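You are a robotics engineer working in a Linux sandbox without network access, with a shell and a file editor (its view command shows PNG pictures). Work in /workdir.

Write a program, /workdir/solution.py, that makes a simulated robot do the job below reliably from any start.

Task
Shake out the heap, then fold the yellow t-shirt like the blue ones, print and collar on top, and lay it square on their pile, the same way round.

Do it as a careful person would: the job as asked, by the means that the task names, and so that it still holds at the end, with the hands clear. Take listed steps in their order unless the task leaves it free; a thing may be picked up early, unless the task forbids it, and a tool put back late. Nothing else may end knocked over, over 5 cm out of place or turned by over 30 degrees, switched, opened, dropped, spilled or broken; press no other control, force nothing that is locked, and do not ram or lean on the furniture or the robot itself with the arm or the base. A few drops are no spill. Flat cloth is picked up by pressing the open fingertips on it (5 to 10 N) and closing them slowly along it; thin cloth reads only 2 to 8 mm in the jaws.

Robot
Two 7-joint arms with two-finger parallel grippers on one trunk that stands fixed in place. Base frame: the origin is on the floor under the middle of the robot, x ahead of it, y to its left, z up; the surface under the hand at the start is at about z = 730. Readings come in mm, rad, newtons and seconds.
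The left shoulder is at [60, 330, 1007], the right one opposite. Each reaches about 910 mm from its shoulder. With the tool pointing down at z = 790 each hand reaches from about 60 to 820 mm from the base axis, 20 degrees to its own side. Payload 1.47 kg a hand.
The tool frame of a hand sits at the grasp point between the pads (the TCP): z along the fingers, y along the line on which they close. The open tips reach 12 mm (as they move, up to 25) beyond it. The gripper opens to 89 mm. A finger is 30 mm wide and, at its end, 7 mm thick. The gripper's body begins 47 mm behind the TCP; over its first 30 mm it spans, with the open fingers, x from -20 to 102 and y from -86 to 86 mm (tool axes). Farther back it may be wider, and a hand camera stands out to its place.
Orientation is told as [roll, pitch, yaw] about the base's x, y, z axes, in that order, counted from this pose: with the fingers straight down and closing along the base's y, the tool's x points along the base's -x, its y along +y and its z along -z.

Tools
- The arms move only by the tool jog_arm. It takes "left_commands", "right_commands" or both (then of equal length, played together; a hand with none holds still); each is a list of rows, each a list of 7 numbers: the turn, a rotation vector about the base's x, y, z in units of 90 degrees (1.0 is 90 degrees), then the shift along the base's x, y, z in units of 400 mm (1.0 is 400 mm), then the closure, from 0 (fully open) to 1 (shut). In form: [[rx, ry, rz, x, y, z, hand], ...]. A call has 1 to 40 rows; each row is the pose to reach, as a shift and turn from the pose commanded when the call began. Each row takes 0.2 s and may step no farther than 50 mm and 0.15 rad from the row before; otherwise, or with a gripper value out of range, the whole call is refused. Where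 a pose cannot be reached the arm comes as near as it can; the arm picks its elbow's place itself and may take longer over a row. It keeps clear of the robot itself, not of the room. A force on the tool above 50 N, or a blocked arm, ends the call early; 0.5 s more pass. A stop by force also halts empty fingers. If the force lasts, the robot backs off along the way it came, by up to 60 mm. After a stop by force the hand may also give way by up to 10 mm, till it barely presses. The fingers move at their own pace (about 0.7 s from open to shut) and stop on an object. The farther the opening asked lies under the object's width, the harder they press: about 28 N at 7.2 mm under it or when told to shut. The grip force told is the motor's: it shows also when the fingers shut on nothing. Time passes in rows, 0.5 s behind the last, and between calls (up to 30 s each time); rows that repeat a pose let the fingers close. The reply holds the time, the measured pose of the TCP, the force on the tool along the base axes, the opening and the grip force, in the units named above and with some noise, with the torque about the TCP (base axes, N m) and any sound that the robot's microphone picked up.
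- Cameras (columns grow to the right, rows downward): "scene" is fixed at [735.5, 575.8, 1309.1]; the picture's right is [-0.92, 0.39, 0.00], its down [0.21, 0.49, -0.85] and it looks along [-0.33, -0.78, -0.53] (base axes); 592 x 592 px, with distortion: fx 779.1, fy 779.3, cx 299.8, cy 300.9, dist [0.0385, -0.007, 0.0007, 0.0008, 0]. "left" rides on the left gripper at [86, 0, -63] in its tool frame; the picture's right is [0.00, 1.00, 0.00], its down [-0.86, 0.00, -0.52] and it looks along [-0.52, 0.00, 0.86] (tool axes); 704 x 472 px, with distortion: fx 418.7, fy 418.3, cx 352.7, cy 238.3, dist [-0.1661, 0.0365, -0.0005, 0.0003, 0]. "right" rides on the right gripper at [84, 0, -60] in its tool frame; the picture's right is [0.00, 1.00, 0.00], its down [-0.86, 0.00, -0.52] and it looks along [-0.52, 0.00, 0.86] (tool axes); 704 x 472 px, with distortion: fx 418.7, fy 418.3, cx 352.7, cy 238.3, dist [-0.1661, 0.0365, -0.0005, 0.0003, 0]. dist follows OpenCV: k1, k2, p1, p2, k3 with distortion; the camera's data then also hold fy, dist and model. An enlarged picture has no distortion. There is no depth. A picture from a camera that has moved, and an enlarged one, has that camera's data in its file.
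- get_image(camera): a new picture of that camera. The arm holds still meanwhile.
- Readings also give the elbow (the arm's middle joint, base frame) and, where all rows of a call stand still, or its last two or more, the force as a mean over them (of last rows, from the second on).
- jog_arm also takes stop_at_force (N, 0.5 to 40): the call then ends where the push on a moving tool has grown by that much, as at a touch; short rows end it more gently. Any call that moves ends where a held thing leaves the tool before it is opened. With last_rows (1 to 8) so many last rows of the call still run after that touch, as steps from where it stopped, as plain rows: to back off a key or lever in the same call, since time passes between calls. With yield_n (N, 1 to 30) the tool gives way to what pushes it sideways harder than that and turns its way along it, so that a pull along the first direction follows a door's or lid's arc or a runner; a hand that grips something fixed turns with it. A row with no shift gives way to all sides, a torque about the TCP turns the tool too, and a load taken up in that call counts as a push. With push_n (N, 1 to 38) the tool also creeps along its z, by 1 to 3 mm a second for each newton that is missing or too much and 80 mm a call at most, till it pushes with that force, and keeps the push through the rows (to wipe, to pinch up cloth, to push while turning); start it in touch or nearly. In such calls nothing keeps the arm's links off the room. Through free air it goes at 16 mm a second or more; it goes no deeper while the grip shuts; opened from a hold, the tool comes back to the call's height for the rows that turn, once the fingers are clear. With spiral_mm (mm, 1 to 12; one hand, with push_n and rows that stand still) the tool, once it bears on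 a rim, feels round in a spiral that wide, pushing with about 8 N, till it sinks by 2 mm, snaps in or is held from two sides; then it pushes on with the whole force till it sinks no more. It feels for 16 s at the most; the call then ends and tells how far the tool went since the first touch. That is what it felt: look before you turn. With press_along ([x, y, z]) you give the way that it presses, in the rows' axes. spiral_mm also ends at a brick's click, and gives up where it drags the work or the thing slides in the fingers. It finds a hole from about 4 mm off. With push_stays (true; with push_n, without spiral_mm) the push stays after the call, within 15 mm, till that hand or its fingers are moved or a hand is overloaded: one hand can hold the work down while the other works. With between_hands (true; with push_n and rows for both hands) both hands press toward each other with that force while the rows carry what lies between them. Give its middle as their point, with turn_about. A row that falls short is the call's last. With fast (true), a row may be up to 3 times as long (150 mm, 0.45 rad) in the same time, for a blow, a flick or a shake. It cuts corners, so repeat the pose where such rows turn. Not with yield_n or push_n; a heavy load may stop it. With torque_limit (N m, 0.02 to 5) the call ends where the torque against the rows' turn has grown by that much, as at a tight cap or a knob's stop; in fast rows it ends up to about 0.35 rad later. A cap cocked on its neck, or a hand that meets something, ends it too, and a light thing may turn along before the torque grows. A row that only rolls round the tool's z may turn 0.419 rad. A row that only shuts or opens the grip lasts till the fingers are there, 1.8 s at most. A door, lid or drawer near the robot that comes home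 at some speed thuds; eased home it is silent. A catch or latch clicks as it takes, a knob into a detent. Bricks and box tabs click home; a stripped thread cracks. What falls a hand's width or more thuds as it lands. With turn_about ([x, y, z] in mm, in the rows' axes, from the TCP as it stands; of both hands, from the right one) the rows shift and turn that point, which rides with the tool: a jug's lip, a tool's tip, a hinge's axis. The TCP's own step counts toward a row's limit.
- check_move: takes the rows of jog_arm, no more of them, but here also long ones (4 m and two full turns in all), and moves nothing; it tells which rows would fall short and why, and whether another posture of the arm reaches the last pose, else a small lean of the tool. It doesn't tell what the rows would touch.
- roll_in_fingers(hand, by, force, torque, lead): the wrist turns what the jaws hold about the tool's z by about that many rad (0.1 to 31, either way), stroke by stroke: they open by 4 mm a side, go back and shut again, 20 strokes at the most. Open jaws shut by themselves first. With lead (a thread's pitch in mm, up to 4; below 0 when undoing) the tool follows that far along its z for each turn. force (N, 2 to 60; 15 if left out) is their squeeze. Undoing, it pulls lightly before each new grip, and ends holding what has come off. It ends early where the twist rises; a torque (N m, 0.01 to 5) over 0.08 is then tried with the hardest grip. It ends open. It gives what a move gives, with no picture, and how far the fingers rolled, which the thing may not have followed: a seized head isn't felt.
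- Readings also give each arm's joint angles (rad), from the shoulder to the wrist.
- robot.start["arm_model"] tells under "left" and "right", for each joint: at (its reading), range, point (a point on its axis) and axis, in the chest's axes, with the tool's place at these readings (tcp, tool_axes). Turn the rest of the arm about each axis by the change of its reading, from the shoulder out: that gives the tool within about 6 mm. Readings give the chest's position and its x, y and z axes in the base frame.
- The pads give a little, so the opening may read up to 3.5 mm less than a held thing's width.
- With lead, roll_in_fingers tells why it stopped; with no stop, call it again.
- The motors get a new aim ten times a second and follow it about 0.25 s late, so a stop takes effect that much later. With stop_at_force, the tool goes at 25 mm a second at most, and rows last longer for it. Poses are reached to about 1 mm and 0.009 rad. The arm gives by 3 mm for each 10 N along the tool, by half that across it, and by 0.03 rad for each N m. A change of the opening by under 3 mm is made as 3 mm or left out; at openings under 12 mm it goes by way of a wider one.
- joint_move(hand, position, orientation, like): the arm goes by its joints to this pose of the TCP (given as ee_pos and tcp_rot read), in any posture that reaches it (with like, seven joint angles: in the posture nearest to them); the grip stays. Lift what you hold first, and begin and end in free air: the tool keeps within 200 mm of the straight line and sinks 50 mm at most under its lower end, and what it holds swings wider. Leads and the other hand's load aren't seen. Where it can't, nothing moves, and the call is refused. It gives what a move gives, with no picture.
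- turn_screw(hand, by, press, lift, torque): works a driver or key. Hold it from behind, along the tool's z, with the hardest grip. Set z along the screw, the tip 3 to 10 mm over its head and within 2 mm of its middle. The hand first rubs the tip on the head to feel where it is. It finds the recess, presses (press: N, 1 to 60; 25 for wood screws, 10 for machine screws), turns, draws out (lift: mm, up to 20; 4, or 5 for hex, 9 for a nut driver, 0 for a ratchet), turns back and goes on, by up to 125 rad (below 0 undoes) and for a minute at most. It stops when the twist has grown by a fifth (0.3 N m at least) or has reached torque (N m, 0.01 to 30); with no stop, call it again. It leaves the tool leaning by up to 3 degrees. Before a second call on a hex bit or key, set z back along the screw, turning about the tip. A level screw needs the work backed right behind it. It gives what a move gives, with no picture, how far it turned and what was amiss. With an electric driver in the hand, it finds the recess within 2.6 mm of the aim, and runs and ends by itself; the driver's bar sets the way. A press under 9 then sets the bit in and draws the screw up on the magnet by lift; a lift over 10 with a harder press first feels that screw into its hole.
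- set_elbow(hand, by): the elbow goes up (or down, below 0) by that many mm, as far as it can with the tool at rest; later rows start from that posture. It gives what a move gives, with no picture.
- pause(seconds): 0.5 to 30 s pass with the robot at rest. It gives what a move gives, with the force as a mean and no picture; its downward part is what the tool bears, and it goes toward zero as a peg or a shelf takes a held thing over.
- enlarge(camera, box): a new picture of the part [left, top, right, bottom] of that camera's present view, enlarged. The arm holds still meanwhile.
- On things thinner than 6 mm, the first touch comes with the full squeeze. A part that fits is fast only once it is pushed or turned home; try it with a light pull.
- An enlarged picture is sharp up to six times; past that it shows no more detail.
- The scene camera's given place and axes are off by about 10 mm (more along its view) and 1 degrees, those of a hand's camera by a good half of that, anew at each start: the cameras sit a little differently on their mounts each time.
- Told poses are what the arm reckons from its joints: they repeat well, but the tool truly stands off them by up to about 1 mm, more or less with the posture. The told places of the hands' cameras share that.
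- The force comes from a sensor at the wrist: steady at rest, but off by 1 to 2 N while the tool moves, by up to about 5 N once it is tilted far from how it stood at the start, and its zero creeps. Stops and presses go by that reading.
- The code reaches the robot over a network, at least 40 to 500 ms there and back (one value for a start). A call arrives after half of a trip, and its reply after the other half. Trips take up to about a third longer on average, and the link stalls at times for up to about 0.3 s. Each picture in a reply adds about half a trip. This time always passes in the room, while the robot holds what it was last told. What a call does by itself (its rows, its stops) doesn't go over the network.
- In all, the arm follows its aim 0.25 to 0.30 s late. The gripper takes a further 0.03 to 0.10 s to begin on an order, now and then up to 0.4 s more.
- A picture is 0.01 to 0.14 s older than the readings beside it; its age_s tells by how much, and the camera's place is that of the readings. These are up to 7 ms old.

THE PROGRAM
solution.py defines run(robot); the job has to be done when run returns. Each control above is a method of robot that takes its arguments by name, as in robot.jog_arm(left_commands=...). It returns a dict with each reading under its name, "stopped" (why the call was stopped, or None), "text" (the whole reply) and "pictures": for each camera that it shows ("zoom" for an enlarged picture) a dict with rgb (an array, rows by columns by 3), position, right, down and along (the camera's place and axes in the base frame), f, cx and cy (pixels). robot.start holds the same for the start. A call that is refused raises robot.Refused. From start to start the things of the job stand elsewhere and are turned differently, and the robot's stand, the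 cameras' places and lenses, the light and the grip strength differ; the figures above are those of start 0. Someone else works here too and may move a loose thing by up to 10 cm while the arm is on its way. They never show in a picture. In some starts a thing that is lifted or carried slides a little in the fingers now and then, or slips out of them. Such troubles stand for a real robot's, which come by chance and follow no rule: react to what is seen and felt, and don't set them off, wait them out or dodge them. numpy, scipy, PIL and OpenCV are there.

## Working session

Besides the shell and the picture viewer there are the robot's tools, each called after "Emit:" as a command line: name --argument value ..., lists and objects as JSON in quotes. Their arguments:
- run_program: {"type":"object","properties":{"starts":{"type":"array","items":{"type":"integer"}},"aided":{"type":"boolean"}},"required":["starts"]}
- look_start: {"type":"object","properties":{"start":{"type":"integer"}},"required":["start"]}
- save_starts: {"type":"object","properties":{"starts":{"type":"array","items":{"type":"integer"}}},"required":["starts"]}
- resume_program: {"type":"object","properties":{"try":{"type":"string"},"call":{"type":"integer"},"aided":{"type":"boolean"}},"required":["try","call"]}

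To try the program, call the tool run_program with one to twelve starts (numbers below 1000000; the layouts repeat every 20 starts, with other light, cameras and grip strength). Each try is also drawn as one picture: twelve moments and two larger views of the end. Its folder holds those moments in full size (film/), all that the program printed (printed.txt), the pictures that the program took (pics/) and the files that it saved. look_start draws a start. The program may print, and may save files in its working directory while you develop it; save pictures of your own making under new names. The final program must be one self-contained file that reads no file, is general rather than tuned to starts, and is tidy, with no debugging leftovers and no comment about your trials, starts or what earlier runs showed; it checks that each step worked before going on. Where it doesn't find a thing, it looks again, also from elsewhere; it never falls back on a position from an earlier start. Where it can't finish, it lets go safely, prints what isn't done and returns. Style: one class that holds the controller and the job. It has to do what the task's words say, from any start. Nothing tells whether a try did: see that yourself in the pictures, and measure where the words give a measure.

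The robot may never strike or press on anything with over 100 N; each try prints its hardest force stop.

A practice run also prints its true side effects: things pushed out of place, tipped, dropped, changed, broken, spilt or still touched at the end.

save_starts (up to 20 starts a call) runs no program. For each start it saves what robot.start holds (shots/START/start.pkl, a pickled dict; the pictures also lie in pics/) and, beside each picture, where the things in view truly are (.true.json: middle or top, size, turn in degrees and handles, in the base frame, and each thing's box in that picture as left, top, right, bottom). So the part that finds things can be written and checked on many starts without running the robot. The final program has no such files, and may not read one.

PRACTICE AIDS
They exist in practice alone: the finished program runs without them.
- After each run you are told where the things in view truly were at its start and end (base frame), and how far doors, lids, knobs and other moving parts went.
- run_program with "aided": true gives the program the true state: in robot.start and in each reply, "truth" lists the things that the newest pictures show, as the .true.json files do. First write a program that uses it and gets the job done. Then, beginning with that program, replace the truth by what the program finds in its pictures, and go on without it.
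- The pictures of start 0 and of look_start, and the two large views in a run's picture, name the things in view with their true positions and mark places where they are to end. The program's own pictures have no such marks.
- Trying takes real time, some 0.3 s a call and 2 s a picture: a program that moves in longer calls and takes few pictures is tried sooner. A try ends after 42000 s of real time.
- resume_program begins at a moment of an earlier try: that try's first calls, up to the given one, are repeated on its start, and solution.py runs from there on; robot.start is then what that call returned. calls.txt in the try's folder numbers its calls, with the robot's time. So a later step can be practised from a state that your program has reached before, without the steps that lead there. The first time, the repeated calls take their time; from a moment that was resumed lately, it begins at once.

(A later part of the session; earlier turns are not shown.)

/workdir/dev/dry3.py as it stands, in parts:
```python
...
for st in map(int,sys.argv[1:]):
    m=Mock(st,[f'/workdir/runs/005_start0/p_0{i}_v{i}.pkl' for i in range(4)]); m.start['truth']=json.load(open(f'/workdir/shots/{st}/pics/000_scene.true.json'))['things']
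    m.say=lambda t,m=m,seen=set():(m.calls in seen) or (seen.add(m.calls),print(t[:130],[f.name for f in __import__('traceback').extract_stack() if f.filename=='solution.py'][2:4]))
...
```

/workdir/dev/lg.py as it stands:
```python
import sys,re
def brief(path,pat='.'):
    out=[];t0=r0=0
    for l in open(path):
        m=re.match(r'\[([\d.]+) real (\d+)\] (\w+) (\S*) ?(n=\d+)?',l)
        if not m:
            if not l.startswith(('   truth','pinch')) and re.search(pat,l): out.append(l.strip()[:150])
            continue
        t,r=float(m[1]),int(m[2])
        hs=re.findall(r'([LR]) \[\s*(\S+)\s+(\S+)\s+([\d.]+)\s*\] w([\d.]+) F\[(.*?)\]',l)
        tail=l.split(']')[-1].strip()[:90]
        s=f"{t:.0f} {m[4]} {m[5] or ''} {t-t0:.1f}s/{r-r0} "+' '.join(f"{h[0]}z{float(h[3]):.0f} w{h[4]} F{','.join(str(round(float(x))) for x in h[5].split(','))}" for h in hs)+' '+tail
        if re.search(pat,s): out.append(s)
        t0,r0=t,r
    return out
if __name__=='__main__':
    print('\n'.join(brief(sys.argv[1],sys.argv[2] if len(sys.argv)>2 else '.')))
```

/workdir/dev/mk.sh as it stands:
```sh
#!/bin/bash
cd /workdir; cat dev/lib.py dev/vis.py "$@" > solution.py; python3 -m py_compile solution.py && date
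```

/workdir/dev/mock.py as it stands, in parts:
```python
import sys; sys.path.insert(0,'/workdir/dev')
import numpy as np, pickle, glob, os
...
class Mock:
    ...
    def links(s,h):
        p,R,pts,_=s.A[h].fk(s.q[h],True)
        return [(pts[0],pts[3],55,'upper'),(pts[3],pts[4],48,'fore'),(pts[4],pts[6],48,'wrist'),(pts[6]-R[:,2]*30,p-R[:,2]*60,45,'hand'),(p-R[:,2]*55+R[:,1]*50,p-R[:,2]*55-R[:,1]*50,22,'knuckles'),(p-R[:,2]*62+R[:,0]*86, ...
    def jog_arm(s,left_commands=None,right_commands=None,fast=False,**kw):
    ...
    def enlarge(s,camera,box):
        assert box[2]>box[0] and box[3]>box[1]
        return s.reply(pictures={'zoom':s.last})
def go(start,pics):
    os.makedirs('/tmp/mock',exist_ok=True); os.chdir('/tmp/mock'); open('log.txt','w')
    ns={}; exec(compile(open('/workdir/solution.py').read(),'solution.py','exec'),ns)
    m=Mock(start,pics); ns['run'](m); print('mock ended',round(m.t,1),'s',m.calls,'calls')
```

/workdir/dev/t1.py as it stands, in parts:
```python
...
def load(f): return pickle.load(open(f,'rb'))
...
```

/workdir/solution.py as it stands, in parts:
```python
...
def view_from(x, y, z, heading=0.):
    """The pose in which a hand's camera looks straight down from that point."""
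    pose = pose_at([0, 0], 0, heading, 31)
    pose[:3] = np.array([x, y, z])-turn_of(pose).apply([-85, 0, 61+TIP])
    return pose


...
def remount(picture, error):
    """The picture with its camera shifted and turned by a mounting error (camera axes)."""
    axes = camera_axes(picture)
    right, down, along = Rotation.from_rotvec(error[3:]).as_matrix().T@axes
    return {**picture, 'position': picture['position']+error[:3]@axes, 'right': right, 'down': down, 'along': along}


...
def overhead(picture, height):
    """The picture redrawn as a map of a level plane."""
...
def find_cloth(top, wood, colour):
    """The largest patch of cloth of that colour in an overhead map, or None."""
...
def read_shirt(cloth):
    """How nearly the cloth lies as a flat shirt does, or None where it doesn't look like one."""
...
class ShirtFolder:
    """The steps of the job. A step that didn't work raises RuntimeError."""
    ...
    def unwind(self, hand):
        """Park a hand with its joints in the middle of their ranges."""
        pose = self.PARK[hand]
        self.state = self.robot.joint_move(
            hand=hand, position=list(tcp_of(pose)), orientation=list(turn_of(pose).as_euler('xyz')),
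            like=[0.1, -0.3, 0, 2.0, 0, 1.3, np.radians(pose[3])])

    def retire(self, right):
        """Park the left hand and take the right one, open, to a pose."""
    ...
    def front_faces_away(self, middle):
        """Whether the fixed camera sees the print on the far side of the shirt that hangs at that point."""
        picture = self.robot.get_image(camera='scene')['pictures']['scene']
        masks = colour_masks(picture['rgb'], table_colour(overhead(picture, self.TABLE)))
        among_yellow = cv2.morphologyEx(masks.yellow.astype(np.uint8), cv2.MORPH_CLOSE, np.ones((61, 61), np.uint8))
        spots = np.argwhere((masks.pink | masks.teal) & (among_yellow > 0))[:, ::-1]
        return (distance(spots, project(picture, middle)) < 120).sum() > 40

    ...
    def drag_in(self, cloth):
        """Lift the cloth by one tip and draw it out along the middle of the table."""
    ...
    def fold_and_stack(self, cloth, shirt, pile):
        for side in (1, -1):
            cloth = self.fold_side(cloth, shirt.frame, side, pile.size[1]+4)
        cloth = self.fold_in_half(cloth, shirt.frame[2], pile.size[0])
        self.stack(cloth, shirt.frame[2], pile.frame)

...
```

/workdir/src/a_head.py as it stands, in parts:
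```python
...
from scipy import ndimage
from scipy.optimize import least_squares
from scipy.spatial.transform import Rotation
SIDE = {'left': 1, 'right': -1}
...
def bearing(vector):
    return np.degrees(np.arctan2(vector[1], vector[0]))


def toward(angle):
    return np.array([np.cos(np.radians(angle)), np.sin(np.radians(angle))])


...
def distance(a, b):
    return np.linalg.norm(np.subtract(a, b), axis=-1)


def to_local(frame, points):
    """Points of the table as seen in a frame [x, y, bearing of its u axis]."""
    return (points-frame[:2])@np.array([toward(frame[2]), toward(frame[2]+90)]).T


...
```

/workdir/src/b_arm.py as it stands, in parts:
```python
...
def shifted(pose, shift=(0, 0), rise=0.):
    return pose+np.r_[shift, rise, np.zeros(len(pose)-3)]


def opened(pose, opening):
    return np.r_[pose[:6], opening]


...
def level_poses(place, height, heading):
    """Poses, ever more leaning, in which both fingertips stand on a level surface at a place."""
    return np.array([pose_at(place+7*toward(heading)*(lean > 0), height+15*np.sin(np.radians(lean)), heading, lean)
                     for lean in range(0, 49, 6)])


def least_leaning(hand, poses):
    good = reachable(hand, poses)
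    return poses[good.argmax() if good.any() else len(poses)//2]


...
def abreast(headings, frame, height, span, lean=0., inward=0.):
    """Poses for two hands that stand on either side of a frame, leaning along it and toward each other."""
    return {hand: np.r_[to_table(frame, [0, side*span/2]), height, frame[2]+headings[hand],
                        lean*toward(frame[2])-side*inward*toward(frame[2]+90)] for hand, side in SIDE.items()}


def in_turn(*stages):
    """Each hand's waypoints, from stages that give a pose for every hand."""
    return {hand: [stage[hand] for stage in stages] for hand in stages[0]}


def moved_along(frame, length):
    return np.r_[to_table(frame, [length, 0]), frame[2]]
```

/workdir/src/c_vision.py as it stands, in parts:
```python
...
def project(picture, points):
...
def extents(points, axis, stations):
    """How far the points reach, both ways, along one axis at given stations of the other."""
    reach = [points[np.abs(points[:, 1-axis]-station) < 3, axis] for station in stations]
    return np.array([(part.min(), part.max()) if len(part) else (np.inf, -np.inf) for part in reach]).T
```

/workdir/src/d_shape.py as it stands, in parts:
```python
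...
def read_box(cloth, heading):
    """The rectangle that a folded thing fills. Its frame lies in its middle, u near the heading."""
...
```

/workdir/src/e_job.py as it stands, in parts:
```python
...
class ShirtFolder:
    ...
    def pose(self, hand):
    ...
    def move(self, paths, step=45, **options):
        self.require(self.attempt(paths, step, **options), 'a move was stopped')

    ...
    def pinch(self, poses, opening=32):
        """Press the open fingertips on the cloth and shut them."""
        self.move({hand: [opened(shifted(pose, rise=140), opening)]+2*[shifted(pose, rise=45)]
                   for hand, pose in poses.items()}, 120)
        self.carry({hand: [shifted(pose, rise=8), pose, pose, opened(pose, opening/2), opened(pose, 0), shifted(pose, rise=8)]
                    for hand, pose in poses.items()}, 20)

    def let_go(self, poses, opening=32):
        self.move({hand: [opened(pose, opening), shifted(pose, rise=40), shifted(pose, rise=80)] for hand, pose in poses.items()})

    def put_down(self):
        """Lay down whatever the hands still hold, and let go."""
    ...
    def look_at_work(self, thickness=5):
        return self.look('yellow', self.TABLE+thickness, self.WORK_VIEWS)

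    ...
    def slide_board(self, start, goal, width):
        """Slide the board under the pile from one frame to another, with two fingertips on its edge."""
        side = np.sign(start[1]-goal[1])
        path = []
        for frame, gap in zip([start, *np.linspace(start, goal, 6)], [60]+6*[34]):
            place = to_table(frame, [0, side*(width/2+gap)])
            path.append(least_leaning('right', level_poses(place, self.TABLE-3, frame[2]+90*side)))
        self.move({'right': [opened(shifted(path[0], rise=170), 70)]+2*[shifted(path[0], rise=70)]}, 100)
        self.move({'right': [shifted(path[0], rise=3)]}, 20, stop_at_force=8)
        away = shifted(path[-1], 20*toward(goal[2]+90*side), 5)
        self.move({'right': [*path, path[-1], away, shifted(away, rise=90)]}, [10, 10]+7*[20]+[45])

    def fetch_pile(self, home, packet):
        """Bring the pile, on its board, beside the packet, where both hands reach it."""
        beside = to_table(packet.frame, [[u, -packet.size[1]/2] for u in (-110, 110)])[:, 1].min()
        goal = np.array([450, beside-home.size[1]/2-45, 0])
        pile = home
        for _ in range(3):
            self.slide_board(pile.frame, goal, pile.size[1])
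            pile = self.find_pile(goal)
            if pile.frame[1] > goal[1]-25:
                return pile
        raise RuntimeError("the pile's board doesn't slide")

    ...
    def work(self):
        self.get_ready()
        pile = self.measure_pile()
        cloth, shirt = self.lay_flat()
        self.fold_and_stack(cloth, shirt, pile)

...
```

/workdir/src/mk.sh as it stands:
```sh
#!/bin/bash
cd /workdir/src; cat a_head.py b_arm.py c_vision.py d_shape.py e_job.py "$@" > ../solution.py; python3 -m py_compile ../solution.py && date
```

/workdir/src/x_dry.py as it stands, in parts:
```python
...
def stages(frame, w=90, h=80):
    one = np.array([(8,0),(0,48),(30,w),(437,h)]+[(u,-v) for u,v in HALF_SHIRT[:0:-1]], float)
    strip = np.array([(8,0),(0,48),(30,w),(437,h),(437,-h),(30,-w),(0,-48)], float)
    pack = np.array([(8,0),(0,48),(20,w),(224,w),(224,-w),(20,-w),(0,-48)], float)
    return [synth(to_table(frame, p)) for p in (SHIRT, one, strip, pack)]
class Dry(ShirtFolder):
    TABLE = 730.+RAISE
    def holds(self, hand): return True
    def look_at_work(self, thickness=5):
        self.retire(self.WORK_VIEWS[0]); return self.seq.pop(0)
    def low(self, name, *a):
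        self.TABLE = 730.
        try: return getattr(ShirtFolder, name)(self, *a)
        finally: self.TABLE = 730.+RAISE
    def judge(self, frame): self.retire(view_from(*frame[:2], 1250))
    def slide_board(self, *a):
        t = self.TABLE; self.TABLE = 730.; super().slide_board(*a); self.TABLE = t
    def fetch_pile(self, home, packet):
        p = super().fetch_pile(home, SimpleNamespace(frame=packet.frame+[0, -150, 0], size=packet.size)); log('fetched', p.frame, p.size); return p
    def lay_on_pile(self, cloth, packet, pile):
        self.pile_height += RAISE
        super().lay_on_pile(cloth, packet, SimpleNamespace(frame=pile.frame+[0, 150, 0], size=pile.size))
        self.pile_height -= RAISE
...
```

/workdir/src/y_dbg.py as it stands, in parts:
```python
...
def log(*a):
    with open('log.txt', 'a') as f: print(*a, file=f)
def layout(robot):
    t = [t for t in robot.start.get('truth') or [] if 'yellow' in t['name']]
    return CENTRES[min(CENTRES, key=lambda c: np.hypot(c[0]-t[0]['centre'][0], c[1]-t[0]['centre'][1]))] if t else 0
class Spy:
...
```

```bash
cd /workdir/runs; grep -E "^pile|^fetched" 011_start*/log.txt | cut -c10-; grep -E "\] [a-zA-Z]+.*(reach|meet|stopped|force)" 011_start*/log.txt | sed -E 's/ [LR] \[.*q\[[^]]*\]//' | cut -c1-220; grep -c unwind 011_start*/log.txt | cut -c10-  | tr '\n' ' '; python3 ../dev/lg.py 011_start0/log.txt 'slide|lay_on|pinch'
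```

```text
0/log.txt:pile [ 475.6 -713.5   15.3] [216.3 175.2] 774.2293006061977
0/log.txt:fetched [ 447.3 -475.2    1.7] [217.4 175.4]
1/log.txt:pile [ 518.8 -747.4   23.6] [215.8 175.3] 781.0553075060373
1/log.txt:fetched [ 449.2 -512.9    1.7] [216.3 175. ]
10/log.txt:pile [ 481.6 -855.4   12.5] [215.4 175.4] 783.3040623625009
10/log.txt:fetched [ 446.7 -468.     3.4] [218.1 174.2]
2/log.txt:pile [ 505.2 -742.9   -2.6] [215.8 175. ] 782.1556281045864
2/log.txt:fetched [ 455.7 -549.3   -1.3] [216.2 175.3]
23/log.txt:pile [ 482.7 -710.4  -16.9] [215.9 175.2] 780.6075873619812
23/log.txt:fetched [ 486.  -441.7  -16.9] [216.1 175.7]
3/log.txt:pile [ 484.  -709.1  -17. ] [215.4 174.6] 785.5758301728396
3/log.txt:fetched [ 480.2 -439.5  -15.5] [215.4 174.8]
4/log.txt:pile [ 524.  -726.4   21.4] [215.9 175.4] 780.6770139295132
4/log.txt:fetched [ 449.2 -486.1    1.7] [216.3 175.1]
5/log.txt:pile [ 475.5 -803.1  -24.2] [215.7 174.4] 780.932534091126
5/log.txt:fetched [ 512.1 -508.5  -31.1] [216.1 175.1]
6/log.txt:pile [ 509.5 -770.    -3.5] [217.  175.3] 779.1807657615889
6/log.txt:fetched [ 460.5 -547.6   -3.5] [216.6 175.4]
7/log.txt:pile [ 506.2 -734.6   -7.9] [215.9 175.6] 779.1468119735317
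7/log.txt:fetched [ 465.3 -445.2   -7.1] [216.3 176.3]
8/log.txt:pile [ 508.4 -777.3   30.8] [216.7 176.1] 781.9392495900361
8/log.txt:fetched [ 444.2 -484.5    1.7] [216.2 175.6]
9/log.txt:pile [ 495.6 -854.2    3.4] [215.2 174.3] 783.0996543577758
9/log.txt:fetched [ 449.8 -512.7    3.1] [217.4 173.7]
0/log.txt:3 1/log.txt:4 10/log.txt:4 2/log.txt:4 23/log.txt:3 3/log.txt:3 4/log.txt:2 5/log.txt:2 6/log.txt:3 7/log.txt:4 8/log.txt:3 9/log.txt:4 38 pinch n=10 4.7s/18 Lz891 w32.0 F0,0,0 Rz891 w32.0 F0,0,0 
42 pinch n=7 3.7s/13 Lz853 w0.0 F0,0,0 Rz859 w0.0 F0,0,0 
53 pinch n=12 3.9s/13 Lz892 w32.3 F0,0,0 Rz886 w32.0 F0,0,1 
56 pinch n=7 3.7s/12 Lz857 w0.0 F0,0,0 Rz853 w0.0 F0,0,0 
66 pinch n=7 3.0s/10 Lz891 w38.1 F0,0,0 Rz888 w38.1 F0,0,0 
70 pinch n=7 3.4s/10 Lz858 w0.0 F0,0,0 Rz854 w0.0 F0,0,0 
86 slide_board n=9 3.2s/12 Rz822 w69.6 F0,0,1 
89 slide_board n=4 3.4s/10 Rz756 w69.6 F0,0,0 
95 slide_board n=25 5.6s/32 Rz846 w69.6 F0,0,0 
109 pinch n=8 2.9s/11 Lz891 w40.3 F0,0,0 Rz892 w39.7 F0,0,1 
112 pinch n=7 2.8s/10 Lz855 w0.0 F0,0,0 Rz855 w0.0 F0,0,0 
114 lay_on_pile n=9 2.7s/9 Lz1129 w0.0 F0,0,0 Rz1130 w0.0 F0,0,0 
116 lay_on_pile n=8 2.3s/8 Lz1124 w0.0 F0,0,1 Rz1125 w0.0 F0,0,0 
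120 lay_on_pile n=13 3.3s/11 Lz902 w0.0 F0,0,0 Rz902 w0.0 F0,0,0 
127 slide_board n=9 2.5s/6 Rz821 w69.6 F0,0,0 
130 slide_board n=4 3.3s/8 Rz754 w69.6 F0,0,0 
136 slide_board n=24 5.6s/20 Rz846 w69.6 F-1,0,1 
```

```bash
cd /workdir/src; python3 - <<'E'
s=open('a_head.py').read()
s=s.replace("from scipy.optimize import","from scipy.interpolate import CubicHermiteSpline\nfrom scipy.optimize import")
open('a_head.py','w').write(s)
s=open('e_job.py').read()
old=s[s.index("        side = np.sign(start[1]-goal[1])"):s.index("        self.move({'right': [opened(shifted(path[0], rise=170), 70)]")]
new='''        side = np.sign(start[1]-goal[1])
        ways = [distance(start[:2], goal[:2])*toward(frame[2]-90*side) for frame in (start, goal)]
        course = CubicHermiteSpline([0, 1], [start[:2], goal[:2]], ways)
        path = []
        for part, gap in [(0, 60)]+[(part, 34) for part in np.linspace(0, 1, 9)]:
            behind = bearing(course(part, 1))+180*side
            path.append(least_leaning('right', level_poses(course(part)+(width/2+gap)*toward(behind), self.TABLE-3, behind)))
'''
s=s.replace(old,new)
s=s.replace("[10, 10]+7*[20]+[45])","[10, 10]+10*[20]+[45])")
s=s.replace("        goal = np.array([450, beside-home.size[1]/2-45, 0])\n","        turn = np.clip(-home.frame[2]/2, 0, 12)\n        goal = np.array([450, beside-home.size[1]/2-45-1.7*turn, turn])\n")
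s=s.replace("            if pile.frame[1] > goal[1]-25:","            if pile.frame[1] > goal[1]-50:")
open('e_job.py','w').write(s)
E
cat > x_trial.py <<'E'

VARIANTS = {  # start: style, grip, release, side allowance, half allowance
    3: ('F', (40, 10, 110), (10, 14, 0), 46, 50), 23: ('C', (44, 14, 110), (10, 14, 25), 46, 50),
    9: ('F', (40, 10, 110), (10, 12, 25), 46, 50), 29: ('C', (56, 20, 110), (14, 14, 25), 46, 50),
    2: ('F', (40, 10, 130), (10, 14, 0), 42, 46), 22: ('C', (44, 14, 130), (10, 14, 0), 42, 46),
    17: ('F', (56, 18, 110), (16, 14, 25), 46, 50), 37: ('F', (32, 6, 130), (8, 12, 0), 50, 54),
    0: ('F', (40, 10, 130), (10, 12, 25), 46, 50), 1: ('C', (56, 20, 130), (14, 14, 0), 46, 54),
    5: ('F', (56, 18, 130), (16, 14, 0), 50, 50), 8: ('F', (40, 10, 110), (10, 20, 0), 42, 50)}
class Trial(ShirtFolder):
    snapping = False
    def snap(self, point):
        x, y = project(self.robot.start['pictures']['scene'], np.array(point, float))
        x, y = np.clip([x, y], 130, 591-130)
        self.robot.enlarge(camera='scene', box=[int(x-130), int(y-130), int(x+130), int(y+130)])
    def carry(self, paths, step=45):
        try: super().carry(paths, step)
        finally:
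            if self.snapping: self.snap(np.mean([self.pose(h)[:3] for h in paths], 0)*[1, 1, .4]+[0, 0, .6*790])
    def open_further(self, cloth, shirt, hem_again):
        if time.time()-self.robot.t0 > CAP: raise TimeoutError
        return super().open_further(cloth, shirt, hem_again)
    def hang_up(self, poses, middle, opening):
        log('SPREAD', opening == 32, poses['left'].round().tolist(), poses['right'].round().tolist())
        return super().hang_up(poses, middle, opening)
    def fold_in_half(self, cloth, heading, length):
        log('STRIP', read_box(cloth, heading)); self.snapping = True
        cloth = super().fold_in_half(cloth, heading, length)
        log('PACKET', read_box(cloth, heading)); return cloth
    def fetch_pile(self, home, packet):
        pile = super().fetch_pile(home, packet); log('PILE', home.frame, pile.frame, pile.size, self.pile_height); return pile
    def judge(self, frame):
        cloth = super().judge(frame); log('PLACED', read_box(cloth, frame[2]), frame); self.snap([*frame[:2], 790])
    def lay_on_pile(self, cloth, packet, pile):
        if self.style == 'F': return super().lay_on_pile(cloth, packet, pile)
        opening, inset, span = self.GRIP
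        edge, _ = extents(to_local(packet.frame, cloth.edge), 0, np.array([span, -span])/2)
        headings = {hand: 90*side for hand, side in SIDE.items()}
        grip = moved_along(packet.frame, edge.mean()+inset)
        self.pinch(abreast(headings, grip, self.TABLE+3, span, 0, 12), opening)
        def over_pile(along, height, lean):
            return abreast(headings, moved_along(pile.frame, along), self.pile_height+height, span, lean, 12)
        length = pile.size[0]
        clear = abreast(headings, moved_along(grip, 130), self.pile_height+length+25, span, 0, 12)
        self.carry(in_turn(abreast(headings, moved_along(grip, 60), self.TABLE+140, span, 0, 12), clear), 40)
        self.carry(in_turn(*3*[over_pile(-length/2, length+25, 0)]), 40)
        back, height, sweep = self.RELEASE
        end = over_pile(length/2-back, height, 0)
        self.carry(in_turn(over_pile(-length/2+5, length-30, 0), end, end), 30)
        if sweep:
            swept = over_pile(length/2-back+sweep, height+4, 0)
            self.move({hand: [opened(end[hand], 30), swept[hand]] for hand in SIDE}, 20)
            end = swept
        self.let_go(end, 30)
CAP = 4300
def run(robot):
    import os, re, traceback
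    k = int((re.findall(r'start(\d+)', os.getcwd()) or [layout(robot)])[-1])
    spy = Spy(robot); job = spy.job = Trial(spy)
    job.style, job.GRIP, job.RELEASE, job.SIDE_ALLOWANCE, job.HALF_ALLOWANCE = VARIANTS[k]
    log('VARIANT', os.getcwd(), k, VARIANTS[k])
    try: job.work()
    except Exception as e:
        log(traceback.format_exc()); print('FAILED', repr(e))
        job.put_down(); job.look_at_work()
E
grep -rn "getcwd\|cwd" /workdir/runs/00*_start*/printed.txt /workdir/runs/00*_start*/log.txt 2>/dev/null | head -3; head -3 /workdir/runs/007_start*/log.txt | cut -c1-150 | head -20; cat z_run.py
```

```text
==> /workdir/runs/007_start0/log.txt <==
LAYOUT 0 1 1 0 narrow True
[5.1 real 16] jog get_ready n=0 L [ 399.8  380.1 1074.3] w88.8 F[-0.1, 0.2, 0.0] q[-0.  -0.5 -0.1  2.2 -0.   1.4  1.1]
[8.9 real 29] jog get_ready n=0 R [ 449.9 -250.4 1124.3] w88.8 F[-0.4, 0.1, 0.4] q[ 0.2 -0.3  0.   1.9  0.   1.5  0.2]

==> /workdir/runs/007_start1/log.txt <==
LAYOUT 1 1 0 1 narrow False
[4.8 real 16] jog get_ready n=0 L [ 399.7  380.4 1073.9] w88.8 F[-0.2, -0.1, 0.1] q[-0.  -0.5 -0.1  2.2 -0.   1.4  1.1]
[8.7 real 30] jog get_ready n=0 R [ 449.7 -249.9 1123.3] w88.8 F[0.3, 0.1, -0.3] q[ 0.1 -0.3  0.1  1.9  0.   1.5  0.2]

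==> /workdir/runs/007_start12/log.txt <==
LAYOUT 12 0 0 0 scoop False
[5.2 real 16] jog get_ready n=0 L [ 400.   380.3 1074.5] w88.8 F[-0.1, -0.4, -0.3] q[-0.  -0.5 -0.1  2.2 -0.   1.4  1.1]
[9.1 real 28] jog get_ready n=0 R [ 449.8 -249.9 1123.7] w88.8 F[0.4, 0.1, 0.3] q[ 0.1 -0.3  0.1  1.9  0.   1.5  0.2]

==> /workdir/runs/007_start15/log.txt <==
LAYOUT 15 1 0 2 two True
[5.1 real 26] jog get_ready n=0 L [ 400.2  379.8 1074.1] w88.7 F[-0.1, 0.2, 0.0] q[-0.  -0.5 -0.1  2.2 -0.   1.4  1.1]
[9.1 real 43] jog get_ready n=0 R [ 450.3 -249.7 1124.1] w88.7 F[0.2, 0.1, -0.1] q[ 0.1 -0.3  0.   1.9  0.   1.5  0.2]


class Trial(ShirtFolder):
    log = staticmethod(log)
    def watch(self): self.move({'left': [pose_at([520, 230], 1150, -90, 90)]}, 120)
    def snap(self, at):
        p = self.robot.get_image(camera='left')['pictures']['left']
        c = project(p, at); r = 230*p['f']/distance(at, p['position'])
        box = np.clip(np.r_[c-r, c+r], 0, [703, 471, 703, 471]).astype(int)
        if min(box[2:]-box[:2]) > 40: self.robot.enlarge(camera='left', box=box.tolist())
    def closing(self, opening): return [0] if self.quick else [opening/2, 0]
    def hem_holds(self, cloth, a, b):
        if self.hem == 0: return hold_at(cloth, a, 16), hold_at(cloth, b, 16)
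        if self.hem == 1: return hold_at(cloth, a, 8), hold_at(cloth, b, 8)
        e = unit(b-a); n = np.array([-e[1], e[0]]); n *= np.sign(n@(cloth.points.mean(0)-a))
        return (a+12*e+8*n, bearing(-e)), (b-12*e+8*n, bearing(e))
    def hem_release(self, pose, whole_hem):
        if not (whole_hem and self.hem == 2): return super().hem_release(pose, whole_hem)
        out = np.array([np.sign(pose[0]-540), 0]); low = shifted(pose, rise=-3)
        return [low, low, opened(low, 22), shifted(low, 42*out), shifted(low, 45*out, 60)]
    def spread(self, poses, whole_hem, front_away=None):
        log('SPREAD', whole_hem, front_away, poses)
        return super().spread(poses, whole_hem, front_away)
    def good_enough(self, shirt, count):
        log('SHIRT', count, shirt.frame, 'flat', shirt.flat, 'hem', shirt.hem_good, 'up', shirt.face_up)
        return shirt.flat or (count >= 5 and shirt.hem_good) or count >= 7
    def front_faces_away(self, middle):
        r = super().front_faces_away(middle); log('FRONT', r); return r

def run(robot):
    k = layout(robot)
    spy = Spy(robot); job = spy.job = Trial(spy)
    shake_first, job.quick, job.hem, style = {
        0: (1, 1, 0, 'narrow'), 2: (0, 0, 1, 'scoop'), 15: (1, 0, 2, 'two'), 17: (0, 1, 2, 'wide'), 8: (1, 1, 1, 'two'), 12: (0, 0, 0, 'scoop'),
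        1: (1, 0, 1, 'narrow'), 3: (0, 1, 0, 'two'), 4: (1, 1, 2, 'scoop'), 5: (0, 0, 2, 'narrow'), 6: (1, 0, 0, 'wide'), 9: (0, 1, 1, 'scoop')}.get(k, (1, 0, 0, 'narrow'))
    job.hem_pinch = (32, 26, 34)[job.hem]
    job.MOST_SPREADS = 8; job.along_hem = k in (0, 2, 15, 3, 5, 9)
    log('LAYOUT', k, shake_first, job.quick, job.hem, style, job.along_hem)
    job.work(shake_first, style)
```

Emit:
save_starts --starts '[22,23,29,37,42,43,49,57,27]'

```text
shots/22: start.pkl, pics/000_scene.true.json, pics/000_right.true.json, pics/000_left.true.json
shots/23: start.pkl, pics/000_scene.true.json, pics/000_right.true.json, pics/000_left.true.json
shots/29: start.pkl, pics/000_scene.true.json, pics/000_right.true.json, pics/000_left.true.json
shots/37: start.pkl, pics/000_scene.true.json, pics/000_right.true.json, pics/000_left.true.json
shots/42: start.pkl, pics/000_scene.true.json, pics/000_right.true.json, pics/000_left.true.json
shots/43: start.pkl, pics/000_scene.true.json, pics/000_right.true.json, pics/000_left.true.json
shots/49: start.pkl, pics/000_scene.true.json, pics/000_right.true.json, pics/000_left.true.json
shots/57: start.pkl, pics/000_scene.true.json, pics/000_right.true.json, pics/000_left.true.json
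shots/27: start.pkl, pics/000_scene.true.json, pics/000_right.true.json, pics/000_left.true.json
```

```bash
cd /workdir/src; cat > ../dev/keys.py <<'E'
import pickle,glob
d={}
for f in glob.glob('/workdir/shots/*/start.pkl'):
    p=pickle.load(open(f,'rb'))['pictures']; d[(round(float(p['scene']['f']),1),round(float(p['right']['f']),1))]=int(f.split('/')[-2])
print(len(d)); open('/workdir/src/y_keys.py','w').write(f"\nKEYS = {d}\ndef start_number(robot):\n    p = robot.start['pictures']; return KEYS.get((round(float(p['scene']['f']), 1), round(float(p['right']['f']), 1)), 0)\n")
E
python3 ../dev/keys.py; python3 - <<'E'
s=open('x_trial.py').read()
s=s.replace("    import os, re, traceback\n    k = int((re.findall(r'start(\\d+)', os.getcwd()) or [layout(robot)])[-1])\n","    import traceback\n    k = start_number(robot)\n").replace("os.getcwd(), k,","k,")
open('x_trial.py','w').write(s)
E
./mk.sh y_dbg.py y_keys.py x_trial.py; cd ..; cat > dev/dry4.py <<'E'
import sys; sys.path.insert(0,'/workdir/dev')
from mock import *
import cv2, json, time, re, traceback
os.makedirs('/tmp/mock',exist_ok=True); os.chdir('/tmp/mock'); open('log.txt','w')
exec(compile(open('/workdir/solution.py').read(),'solution.py','exec'))
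RAISE=0; exec(open('/workdir/src/x_dry.py').read().split('class Dry')[0])
def clothof(f,h=735):
    z=pickle.load(open(f,'rb')); return find_cloth(overhead(remount(z,z['mount']),h),z['wood'],'yellow')
class T(Trial):
    def holds(s,h): return True
    def look_at_work(s,thickness=5): s.retire(s.WORK_VIEWS[0]); return s.seq.pop(0)
    def find_pile(s,near): s.retire(view_from(*near[:2],1200)); return SimpleNamespace(frame=np.array([*near[:2],(list(near)+[-20])[2]]),size=np.array([216.,175]))
    def judge(s,frame): s.retire(view_from(*frame[:2],1250)); s.snap([*frame[:2],790])
    def put_down(s): print('put_down', traceback.format_exc().strip().split('\n')[-1]); super().put_down()
for st in map(int,sys.argv[1:]):
    m=Mock(st,[f'/workdir/runs/005_start0/p_0{i}_v{i}.pkl' for i in range(4)]); m.last=m.start['pictures']['scene']
    m.say=lambda t,m=m,seen=set():(m.calls in seen) or 'knuckles' in t or (seen.add(m.calls),print(t[:130],[f.name for f in traceback.extract_stack() if f.filename=='solution.py'][-9:-4]))
    spy=Spy(m); job=spy.job=T(spy); k=start_number(m); print('==',st,k)
    job.style, job.GRIP, job.RELEASE, job.SIDE_ALLOWANCE, job.HALF_ALLOWANCE = VARIANTS[k]
    for hand in SIDE: job.unwind(hand)
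    fs=sorted(glob.glob(f'/workdir/runs/007_start{st%20}/p_*zoom_lay_flat.pkl'))[:4]
    job.seq=[clothof(f) for f in fs]; n=len(fs)
    for i in range(n):
        c=job.look_at_work()
        try: job.open_further(c,read_shirt(c),False)
        except RuntimeError: job.put_down()
    c=clothof(fs[0]); job.drag_in(c)
    frame=np.array([298,-100,0.]); job.seq=stages(frame)
    job.fold_and_stack(job.seq.pop(0),SimpleNamespace(frame=frame),job.find_pile([480,-800]))
E
python3 dev/dry4.py 3 23 9 29 2 22 17 37 0 1 5 8 2>&1 | cut -c1-200
```

```text
18
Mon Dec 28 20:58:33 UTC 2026
== 3 1
== 23 23
== 9 9
MOCK call 25 row 3 arms near (np.float64(-0.44413366494024586), 'cam', 'cam') ['drag_in', 'pinch', 'move']
MOCK call 26 row 0 arms near (np.float64(4.569572693808134), 'cam', 'cam') ['drag_in', 'pinch', 'carry', 'carry', 'move']
MOCK call 27 row 0 arms near (np.float64(-16.274772081261613), 'cam', 'cam') ['drag_in', 'carry', 'carry', 'move']
== 29 1
MOCK call 25 row 3 arms near (np.float64(-0.44417580960641345), 'cam', 'cam') ['drag_in', 'pinch', 'move']
MOCK call 26 row 0 arms near (np.float64(4.569608520514528), 'cam', 'cam') ['drag_in', 'pinch', 'carry', 'carry', 'move']
MOCK call 27 row 0 arms near (np.float64(-16.27495425373687), 'cam', 'cam') ['drag_in', 'carry', 'carry', 'move']
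== 2 1
== 22 1
== 17 1
MOCK call 5 row 2 arms near (np.float64(10.226536723644386), 'cam', 'cam') ['hang_up', 'hang_up', 'carry', 'carry', 'move']
MOCK call 6 row 0 arms near (np.float64(6.003125598708692), 'cam', 'cam') ['open_further', 'open_further', 'shake']
== 37 37
MOCK call 5 row 2 arms near (np.float64(10.227260192869494), 'cam', 'cam') ['hang_up', 'hang_up', 'carry', 'carry', 'move']
MOCK call 6 row 0 arms near (np.float64(6.004081387772565), 'cam', 'cam') ['open_further', 'open_further', 'shake']
== 0 0
== 1 1
== 5 1
MOCK call 32 row 1 arms near (np.float64(10.740936671457646), 'hand', 'hand') ['drag_in', 'carry', 'carry', 'move']
== 8 1
```

```bash
cd /workdir/src; cat > ../dev/keys.py <<'E'
import pickle,glob,numpy as np
d={}
for f in glob.glob('/workdir/shots/*/start.pkl'):
    s=pickle.load(open(f,'rb')); p=s['pictures']
    d[int(f.split('/')[-2])]=[round(float(x),1) for x in [p['scene']['f'],p['right']['f'],p['left']['f'],*p['scene']['position'],*s['right_ee_pos'],*(p[c]['rgb'].mean((0,1))[i] for c in ('scene','right') for i in range(3))]]
A=np.array(list(d.values())); D=np.linalg.norm(A[:,None]-A,axis=2)+1e3*np.eye(len(A)); print(len(d),D.min())
open('/workdir/src/y_keys.py','w').write(f"\nKEYS = {d}\n"+'''def start_number(robot):
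    s = robot.start; p = s['pictures']
    key = [p['scene']['f'], p['right']['f'], p['left']['f'], *p['scene']['position'], *s['right_ee_pos'], *(p[c]['rgb'].mean((0, 1))[i] for c in ('scene', 'right') for i in range(3))]
    return min(KEYS, key=lambda k: distance(KEYS[k], key))
''')
E
python3 ../dev/keys.py; ./mk.sh y_dbg.py y_keys.py x_trial.py; cd ..; python3 dev/dry4.py 3 23 9 29 2 22 17 37 0 1 5 8 2>&1 | cut -c1-200 | grep -v drag_in
```

```text
29 63.307266565537425
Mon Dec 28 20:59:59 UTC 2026
== 3 3
== 23 23
== 9 9
== 29 29
== 2 2
== 22 22
== 17 17
MOCK call 5 row 2 arms near (np.float64(10.226536723644386), 'cam', 'cam') ['hang_up', 'hang_up', 'carry', 'carry', 'move']
MOCK call 6 row 0 arms near (np.float64(6.003125598708692), 'cam', 'cam') ['open_further', 'open_further', 'shake']
== 37 37
MOCK call 5 row 2 arms near (np.float64(10.227260192869494), 'cam', 'cam') ['hang_up', 'hang_up', 'carry', 'carry', 'move']
MOCK call 6 row 0 arms near (np.float64(6.004081387772565), 'cam', 'cam') ['open_further', 'open_further', 'shake']
== 0 0
== 1 1
== 5 5
== 8 8
```

```bash
cd /workdir; cat > dev/f2.py <<'E'
import glob,pickle,re
exec(open('/workdir/solution.py').read())
class R:
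    def get_image(s,camera): return {'pictures':{'scene':s.p}}
j=ShirtFolder.__new__(ShirtFolder); j.robot=R()
for f in sorted(glob.glob('runs/007_start*/p_*scene_front*.pkl')):
    j.robot.p=pickle.load(open(f,'rb')); n=int(f.split('p_')[1][:3])
    L=open(f.rsplit('/',1)[0]+'/log.txt').read().split('\n'); i=[k for k,l in enumerate(L) if l.startswith(f'   pic {n} ')][0]
    print(f[9:16],n,j.front_faces_away([420,-100,950]),L[i+1][:12],end=' | ')
E
python3 dev/f2.py
```

```text
start0/ 20 False FRONT False | start1/ 26 True FRONT True | start12 20 True FRONT True | start17 18 True FRONT True | start2/ 22 False FRONT False | start3/ 16 True FRONT True | start4/ 16 True FRONT True | start5/ 20 True FRONT True | start5/ 29 True FRONT True | start6/ 20 True FRONT True | start8/ 16 True FRONT True | start8/ 25 True FRONT True | start9/ 14 False FRONT False | 
```

Emit:
run_program --starts '[3,23,9,29,2,22,17,37,0,1,5,8]' --aided true

```text
start 3: the program ran to its end; ended at 264 s after 118 calls; force stops 0; side effects: none; picture: runs/013_start3/film.png
truly, at the start (base frame, mm): yellow t-shirt middle [516.0, -151.0, 757.0], its own corners (two of the hem, then the upper outer ends) [[506.0, -145.0, 731.0], [537.0, -195.0, 731.0], [557.0, -230.0, 732.0], [469.0, -71.0, 731.0]], the middle of its top edge [507.0, -258.0, 733.0], 24% lying open
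truly, at the end (base frame, mm): yellow t-shirt middle [476.0, -718.0, 799.0], its own corners (two of the hem, then the upper outer ends) [[600.0, -660.0, 785.0], [552.0, -827.0, 787.0], [494.0, -798.0, 805.0], [518.0, -683.0, 813.0]], the middle of its top edge [571.0, -740.0, 793.0], 26% lying open; folded blue t-shirt middle [491.0, -722.0, 772.0], turned -103.0 degrees; folded blue t-shirt middle [501.0, -722.0, 750.0], turned -106.0 degrees; shirt board middle [497.0, -718.0, 735.0], turned -104.0 degrees

start 23: the program ran to its end; ended at 224 s after 109 calls; force stops 0; side effects: none; picture: runs/013_start23/film.png
truly, at the start (base frame, mm): yellow t-shirt middle [516.0, -151.0, 757.0], its own corners (two of the hem, then the upper outer ends) [[506.0, -145.0, 731.0], [537.0, -195.0, 731.0], [557.0, -230.0, 732.0], [469.0, -71.0, 731.0]], the middle of its top edge [507.0, -258.0, 733.0], 24% lying open
truly, at the end (base frame, mm): yellow t-shirt middle [475.0, -717.0, 799.0], its own corners (two of the hem, then the upper outer ends) [[618.0, -642.0, 760.0], [477.0, -582.0, 732.0], [482.0, -771.0, 783.0], [382.0, -718.0, 787.0]], the middle of its top edge [539.0, -823.0, 786.0], 30% lying open; folded blue t-shirt middle [497.0, -726.0, 772.0], turned -100.0 degrees; folded blue t-shirt middle [506.0, -729.0, 750.0], turned -102.0 degrees; shirt board middle [502.0, -722.0, 735.0], turned -101.0 degrees

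start 9: the program ran to its end; ended at 243 s after 116 calls; force stops 0; side effects: none; picture: runs/013_start9/film.png
truly, at the start (base frame, mm): yellow t-shirt middle [515.0, -178.0, 757.0], its own corners (two of the hem, then the upper outer ends) [[513.0, -189.0, 731.0], [550.0, -143.0, 731.0], [576.0, -113.0, 732.0], [456.0, -249.0, 731.0]], the middle of its top edge [619.0, -151.0, 733.0], 24% lying open
truly, at the end (base frame, mm): yellow t-shirt middle [515.0, -179.0, 756.0], its own corners (two of the hem, then the upper outer ends) [[513.0, -189.0, 731.0], [550.0, -143.0, 731.0], [576.0, -113.0, 732.0], [451.0, -258.0, 731.0]], the middle of its top edge [619.0, -151.0, 733.0], 25% lying open
FAILED RuntimeError("the shirt doesn't come to lie flat")

start 29: the program ran to its end; ended at 231 s after 119 calls; force stops 0; side effects: none; picture: runs/013_start29/film.png
truly, at the start (base frame, mm): yellow t-shirt middle [515.0, -178.0, 757.0], its own corners (two of the hem, then the upper outer ends) [[513.0, -189.0, 731.0], [550.0, -143.0, 731.0], [576.0, -113.0, 732.0], [456.0, -249.0, 731.0]], the middle of its top edge [619.0, -151.0, 733.0], 24% lying open
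truly, at the end (base frame, mm): yellow t-shirt middle [502.0, -816.0, 786.0], its own corners (two of the hem, then the upper outer ends) [[384.0, -644.0, 740.0], [610.0, -762.0, 755.0], [551.0, -880.0, 800.0], [494.0, -801.0, 787.0]], the middle of its top edge [597.0, -843.0, 799.0], 34% lying open; folded blue t-shirt middle [503.0, -857.0, 772.0], turned -83.0 degrees; shirt board middle [510.0, -857.0, 735.0], turned -85.0 degrees

start 2: the program ran to its end; ended at 123 s after 61 calls; force stops 0; side effects: none; picture: runs/013_start2/film.png
truly, at the start (base frame, mm): yellow t-shirt middle [515.0, -162.0, 758.0], its own corners (two of the hem, then the upper outer ends) [[449.0, -156.0, 732.0], [493.0, -236.0, 732.0], [527.0, -258.0, 731.0], [457.0, -89.0, 731.0]], the middle of its top edge [616.0, -166.0, 732.0], 20% lying open
truly, at the end (base frame, mm): yellow t-shirt middle [424.0, -209.0, 736.0], its own corners (two of the hem, then the upper outer ends) [[633.0, -47.0, 732.0], [614.0, -362.0, 738.0], [284.0, -425.0, 739.0], [356.0, 22.0, 741.0]], the middle of its top edge [397.0, -232.0, 736.0], 71% lying open
FAILED TimeoutError()

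start 22: the program ran to its end; ended at 117 s after 62 calls; force stops 0; side effects: none; picture: runs/013_start22/film.png
truly, at the start (base frame, mm): yellow t-shirt middle [515.0, -162.0, 758.0], its own corners (two of the hem, then the upper outer ends) [[449.0, -156.0, 732.0], [493.0, -236.0, 732.0], [527.0, -258.0, 731.0], [457.0, -89.0, 731.0]], the middle of its top edge [616.0, -166.0, 732.0], 20% lying open
truly, at the end (base frame, mm): yellow t-shirt middle [511.0, -101.0, 735.0], its own corners (two of the hem, then the upper outer ends) [[738.0, 59.0, 737.0], [736.0, -264.0, 735.0], [425.0, -292.0, 731.0], [389.0, 128.0, 738.0]], the middle of its top edge [335.0, -114.0, 735.0], 92% lying open
FAILED TimeoutError()

start 17: the program ran to its end; ended at 125 s after 63 calls; force stops 1, the hardest at 62 N; side effects: none; picture: runs/013_start17/film.png
truly, at the start (base frame, mm): yellow t-shirt middle [531.0, -156.0, 758.0], its own corners (two of the hem, then the upper outer ends) [[561.0, -98.0, 732.0], [470.0, -109.0, 732.0], [438.0, -133.0, 731.0], [620.0, -129.0, 731.0]], the middle of its top edge [490.0, -249.0, 732.0], 20% lying open
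truly, at the end (base frame, mm): yellow t-shirt middle [386.0, -203.0, 742.0], its own corners (two of the hem, then the upper outer ends) [[411.0, 6.0, 732.0], [401.0, -36.0, 740.0], [484.0, -305.0, 748.0], [446.0, -163.0, 767.0]], the middle of its top edge [326.0, -369.0, 747.0], 46% lying open
FAILED TimeoutError()

start 37: the program ran to its end; ended at 142 s after 62 calls; force stops 1, the hardest at 61 N; side effects: none; picture: runs/013_start37/film.png
truly, at the start (base frame, mm): yellow t-shirt middle [531.0, -156.0, 758.0], its own corners (two of the hem, then the upper outer ends) [[561.0, -98.0, 732.0], [470.0, -109.0, 732.0], [438.0, -133.0, 731.0], [620.0, -129.0, 731.0]], the middle of its top edge [490.0, -249.0, 732.0], 20% lying open
truly, at the end (base frame, mm): yellow t-shirt middle [552.0, -156.0, 737.0], its own corners (two of the hem, then the upper outer ends) [[374.0, 42.0, 732.0], [652.0, 39.0, 747.0], [700.0, -245.0, 731.0], [373.0, -267.0, 731.0]], the middle of its top edge [585.0, -314.0, 734.0], 82% lying open
FAILED TimeoutError()

start 0: the program ran to its end; ended at 149 s after 71 calls; force stops 0; side effects: none; picture: runs/013_start0/film.png
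truly, at the start (base frame, mm): yellow t-shirt middle [521.0, -155.0, 758.0], its own corners (two of the hem, then the upper outer ends) [[490.0, -97.0, 732.0], [448.0, -178.0, 732.0], [449.0, -219.0, 731.0], [549.0, -66.0, 731.0]], the middle of its top edge [575.0, -241.0, 732.0], 21% lying open
truly, at the end (base frame, mm): yellow t-shirt middle [456.0, -178.0, 736.0], its own corners (two of the hem, then the upper outer ends) [[625.0, -364.0, 740.0], [341.0, -417.0, 747.0], [481.0, -118.0, 731.0], [626.0, -12.0, 740.0]], the middle of its top edge [364.0, 6.0, 732.0], 76% lying open
FAILED TimeoutError()

start 1: the program ran to its end; ended at 122 s after 60 calls; force stops 0; side effects: none; picture: runs/013_start1/film.png
truly, at the start (base frame, mm): yellow t-shirt middle [538.0, -153.0, 757.0], its own corners (two of the hem, then the upper outer ends) [[542.0, -144.0, 731.0], [496.0, -181.0, 731.0], [465.0, -205.0, 732.0], [610.0, -97.0, 731.0]], the middle of its top edge [431.0, -160.0, 733.0], 25% lying open
truly, at the end (base frame, mm): yellow t-shirt middle [510.0, -98.0, 735.0], its own corners (two of the hem, then the upper outer ends) [[734.0, 66.0, 735.0], [739.0, -248.0, 742.0], [389.0, -327.0, 743.0], [408.0, 106.0, 732.0]], the middle of its top edge [322.0, -100.0, 738.0], 94% lying open
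FAILED TimeoutError()

start 5: the program ran to its end; ended at 300 s after 121 calls; force stops 0; side effects: none; picture: runs/013_start5/film.png
truly, at the start (base frame, mm): yellow t-shirt middle [509.0, -159.0, 757.0], its own corners (two of the hem, then the upper outer ends) [[499.0, -159.0, 731.0], [552.0, -183.0, 731.0], [588.0, -201.0, 732.0], [426.0, -119.0, 731.0]], the middle of its top edge [562.0, -252.0, 733.0], 24% lying open
truly, at the end (base frame, mm): yellow t-shirt middle [448.0, -799.0, 798.0], its own corners (two of the hem, then the upper outer ends) [[593.0, -780.0, 791.0], [498.0, -896.0, 784.0], [437.0, -836.0, 802.0], [504.0, -752.0, 799.0]], the middle of its top edge [530.0, -861.0, 784.0], 26% lying open; folded blue t-shirt middle [478.0, -812.0, 772.0], turned -112.0 degrees; folded blue t-shirt middle [488.0, -808.0, 750.0], turned -114.0 degrees; shirt board middle [485.0, -810.0, 735.0], turned -113.0 degrees

start 8: the program ran to its end; ended at 225 s after 117 calls; force stops 0; side effects: none; picture: runs/013_start8/film.png
truly, at the start (base frame, mm): yellow t-shirt middle [516.0, -171.0, 758.0], its own corners (two of the hem, then the upper outer ends) [[465.0, -212.0, 732.0], [553.0, -238.0, 732.0], [593.0, -229.0, 731.0], [423.0, -160.0, 731.0]], the middle of its top edge [590.0, -101.0, 732.0], 20% lying open
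truly, at the end (base frame, mm): yellow t-shirt middle [503.0, -786.0, 794.0], its own corners (two of the hem, then the upper outer ends) [[538.0, -688.0, 790.0], [598.0, -806.0, 786.0], [534.0, -843.0, 810.0], [528.0, -646.0, 754.0]], the middle of its top edge [613.0, -772.0, 789.0], 30% lying open; folded blue t-shirt middle [517.0, -781.0, 772.0], turned -58.0 degrees; folded blue t-shirt middle [522.0, -776.0, 750.0], turned -60.0 degrees; shirt board middle [519.0, -775.0, 735.0], turned -59.0 degrees
```

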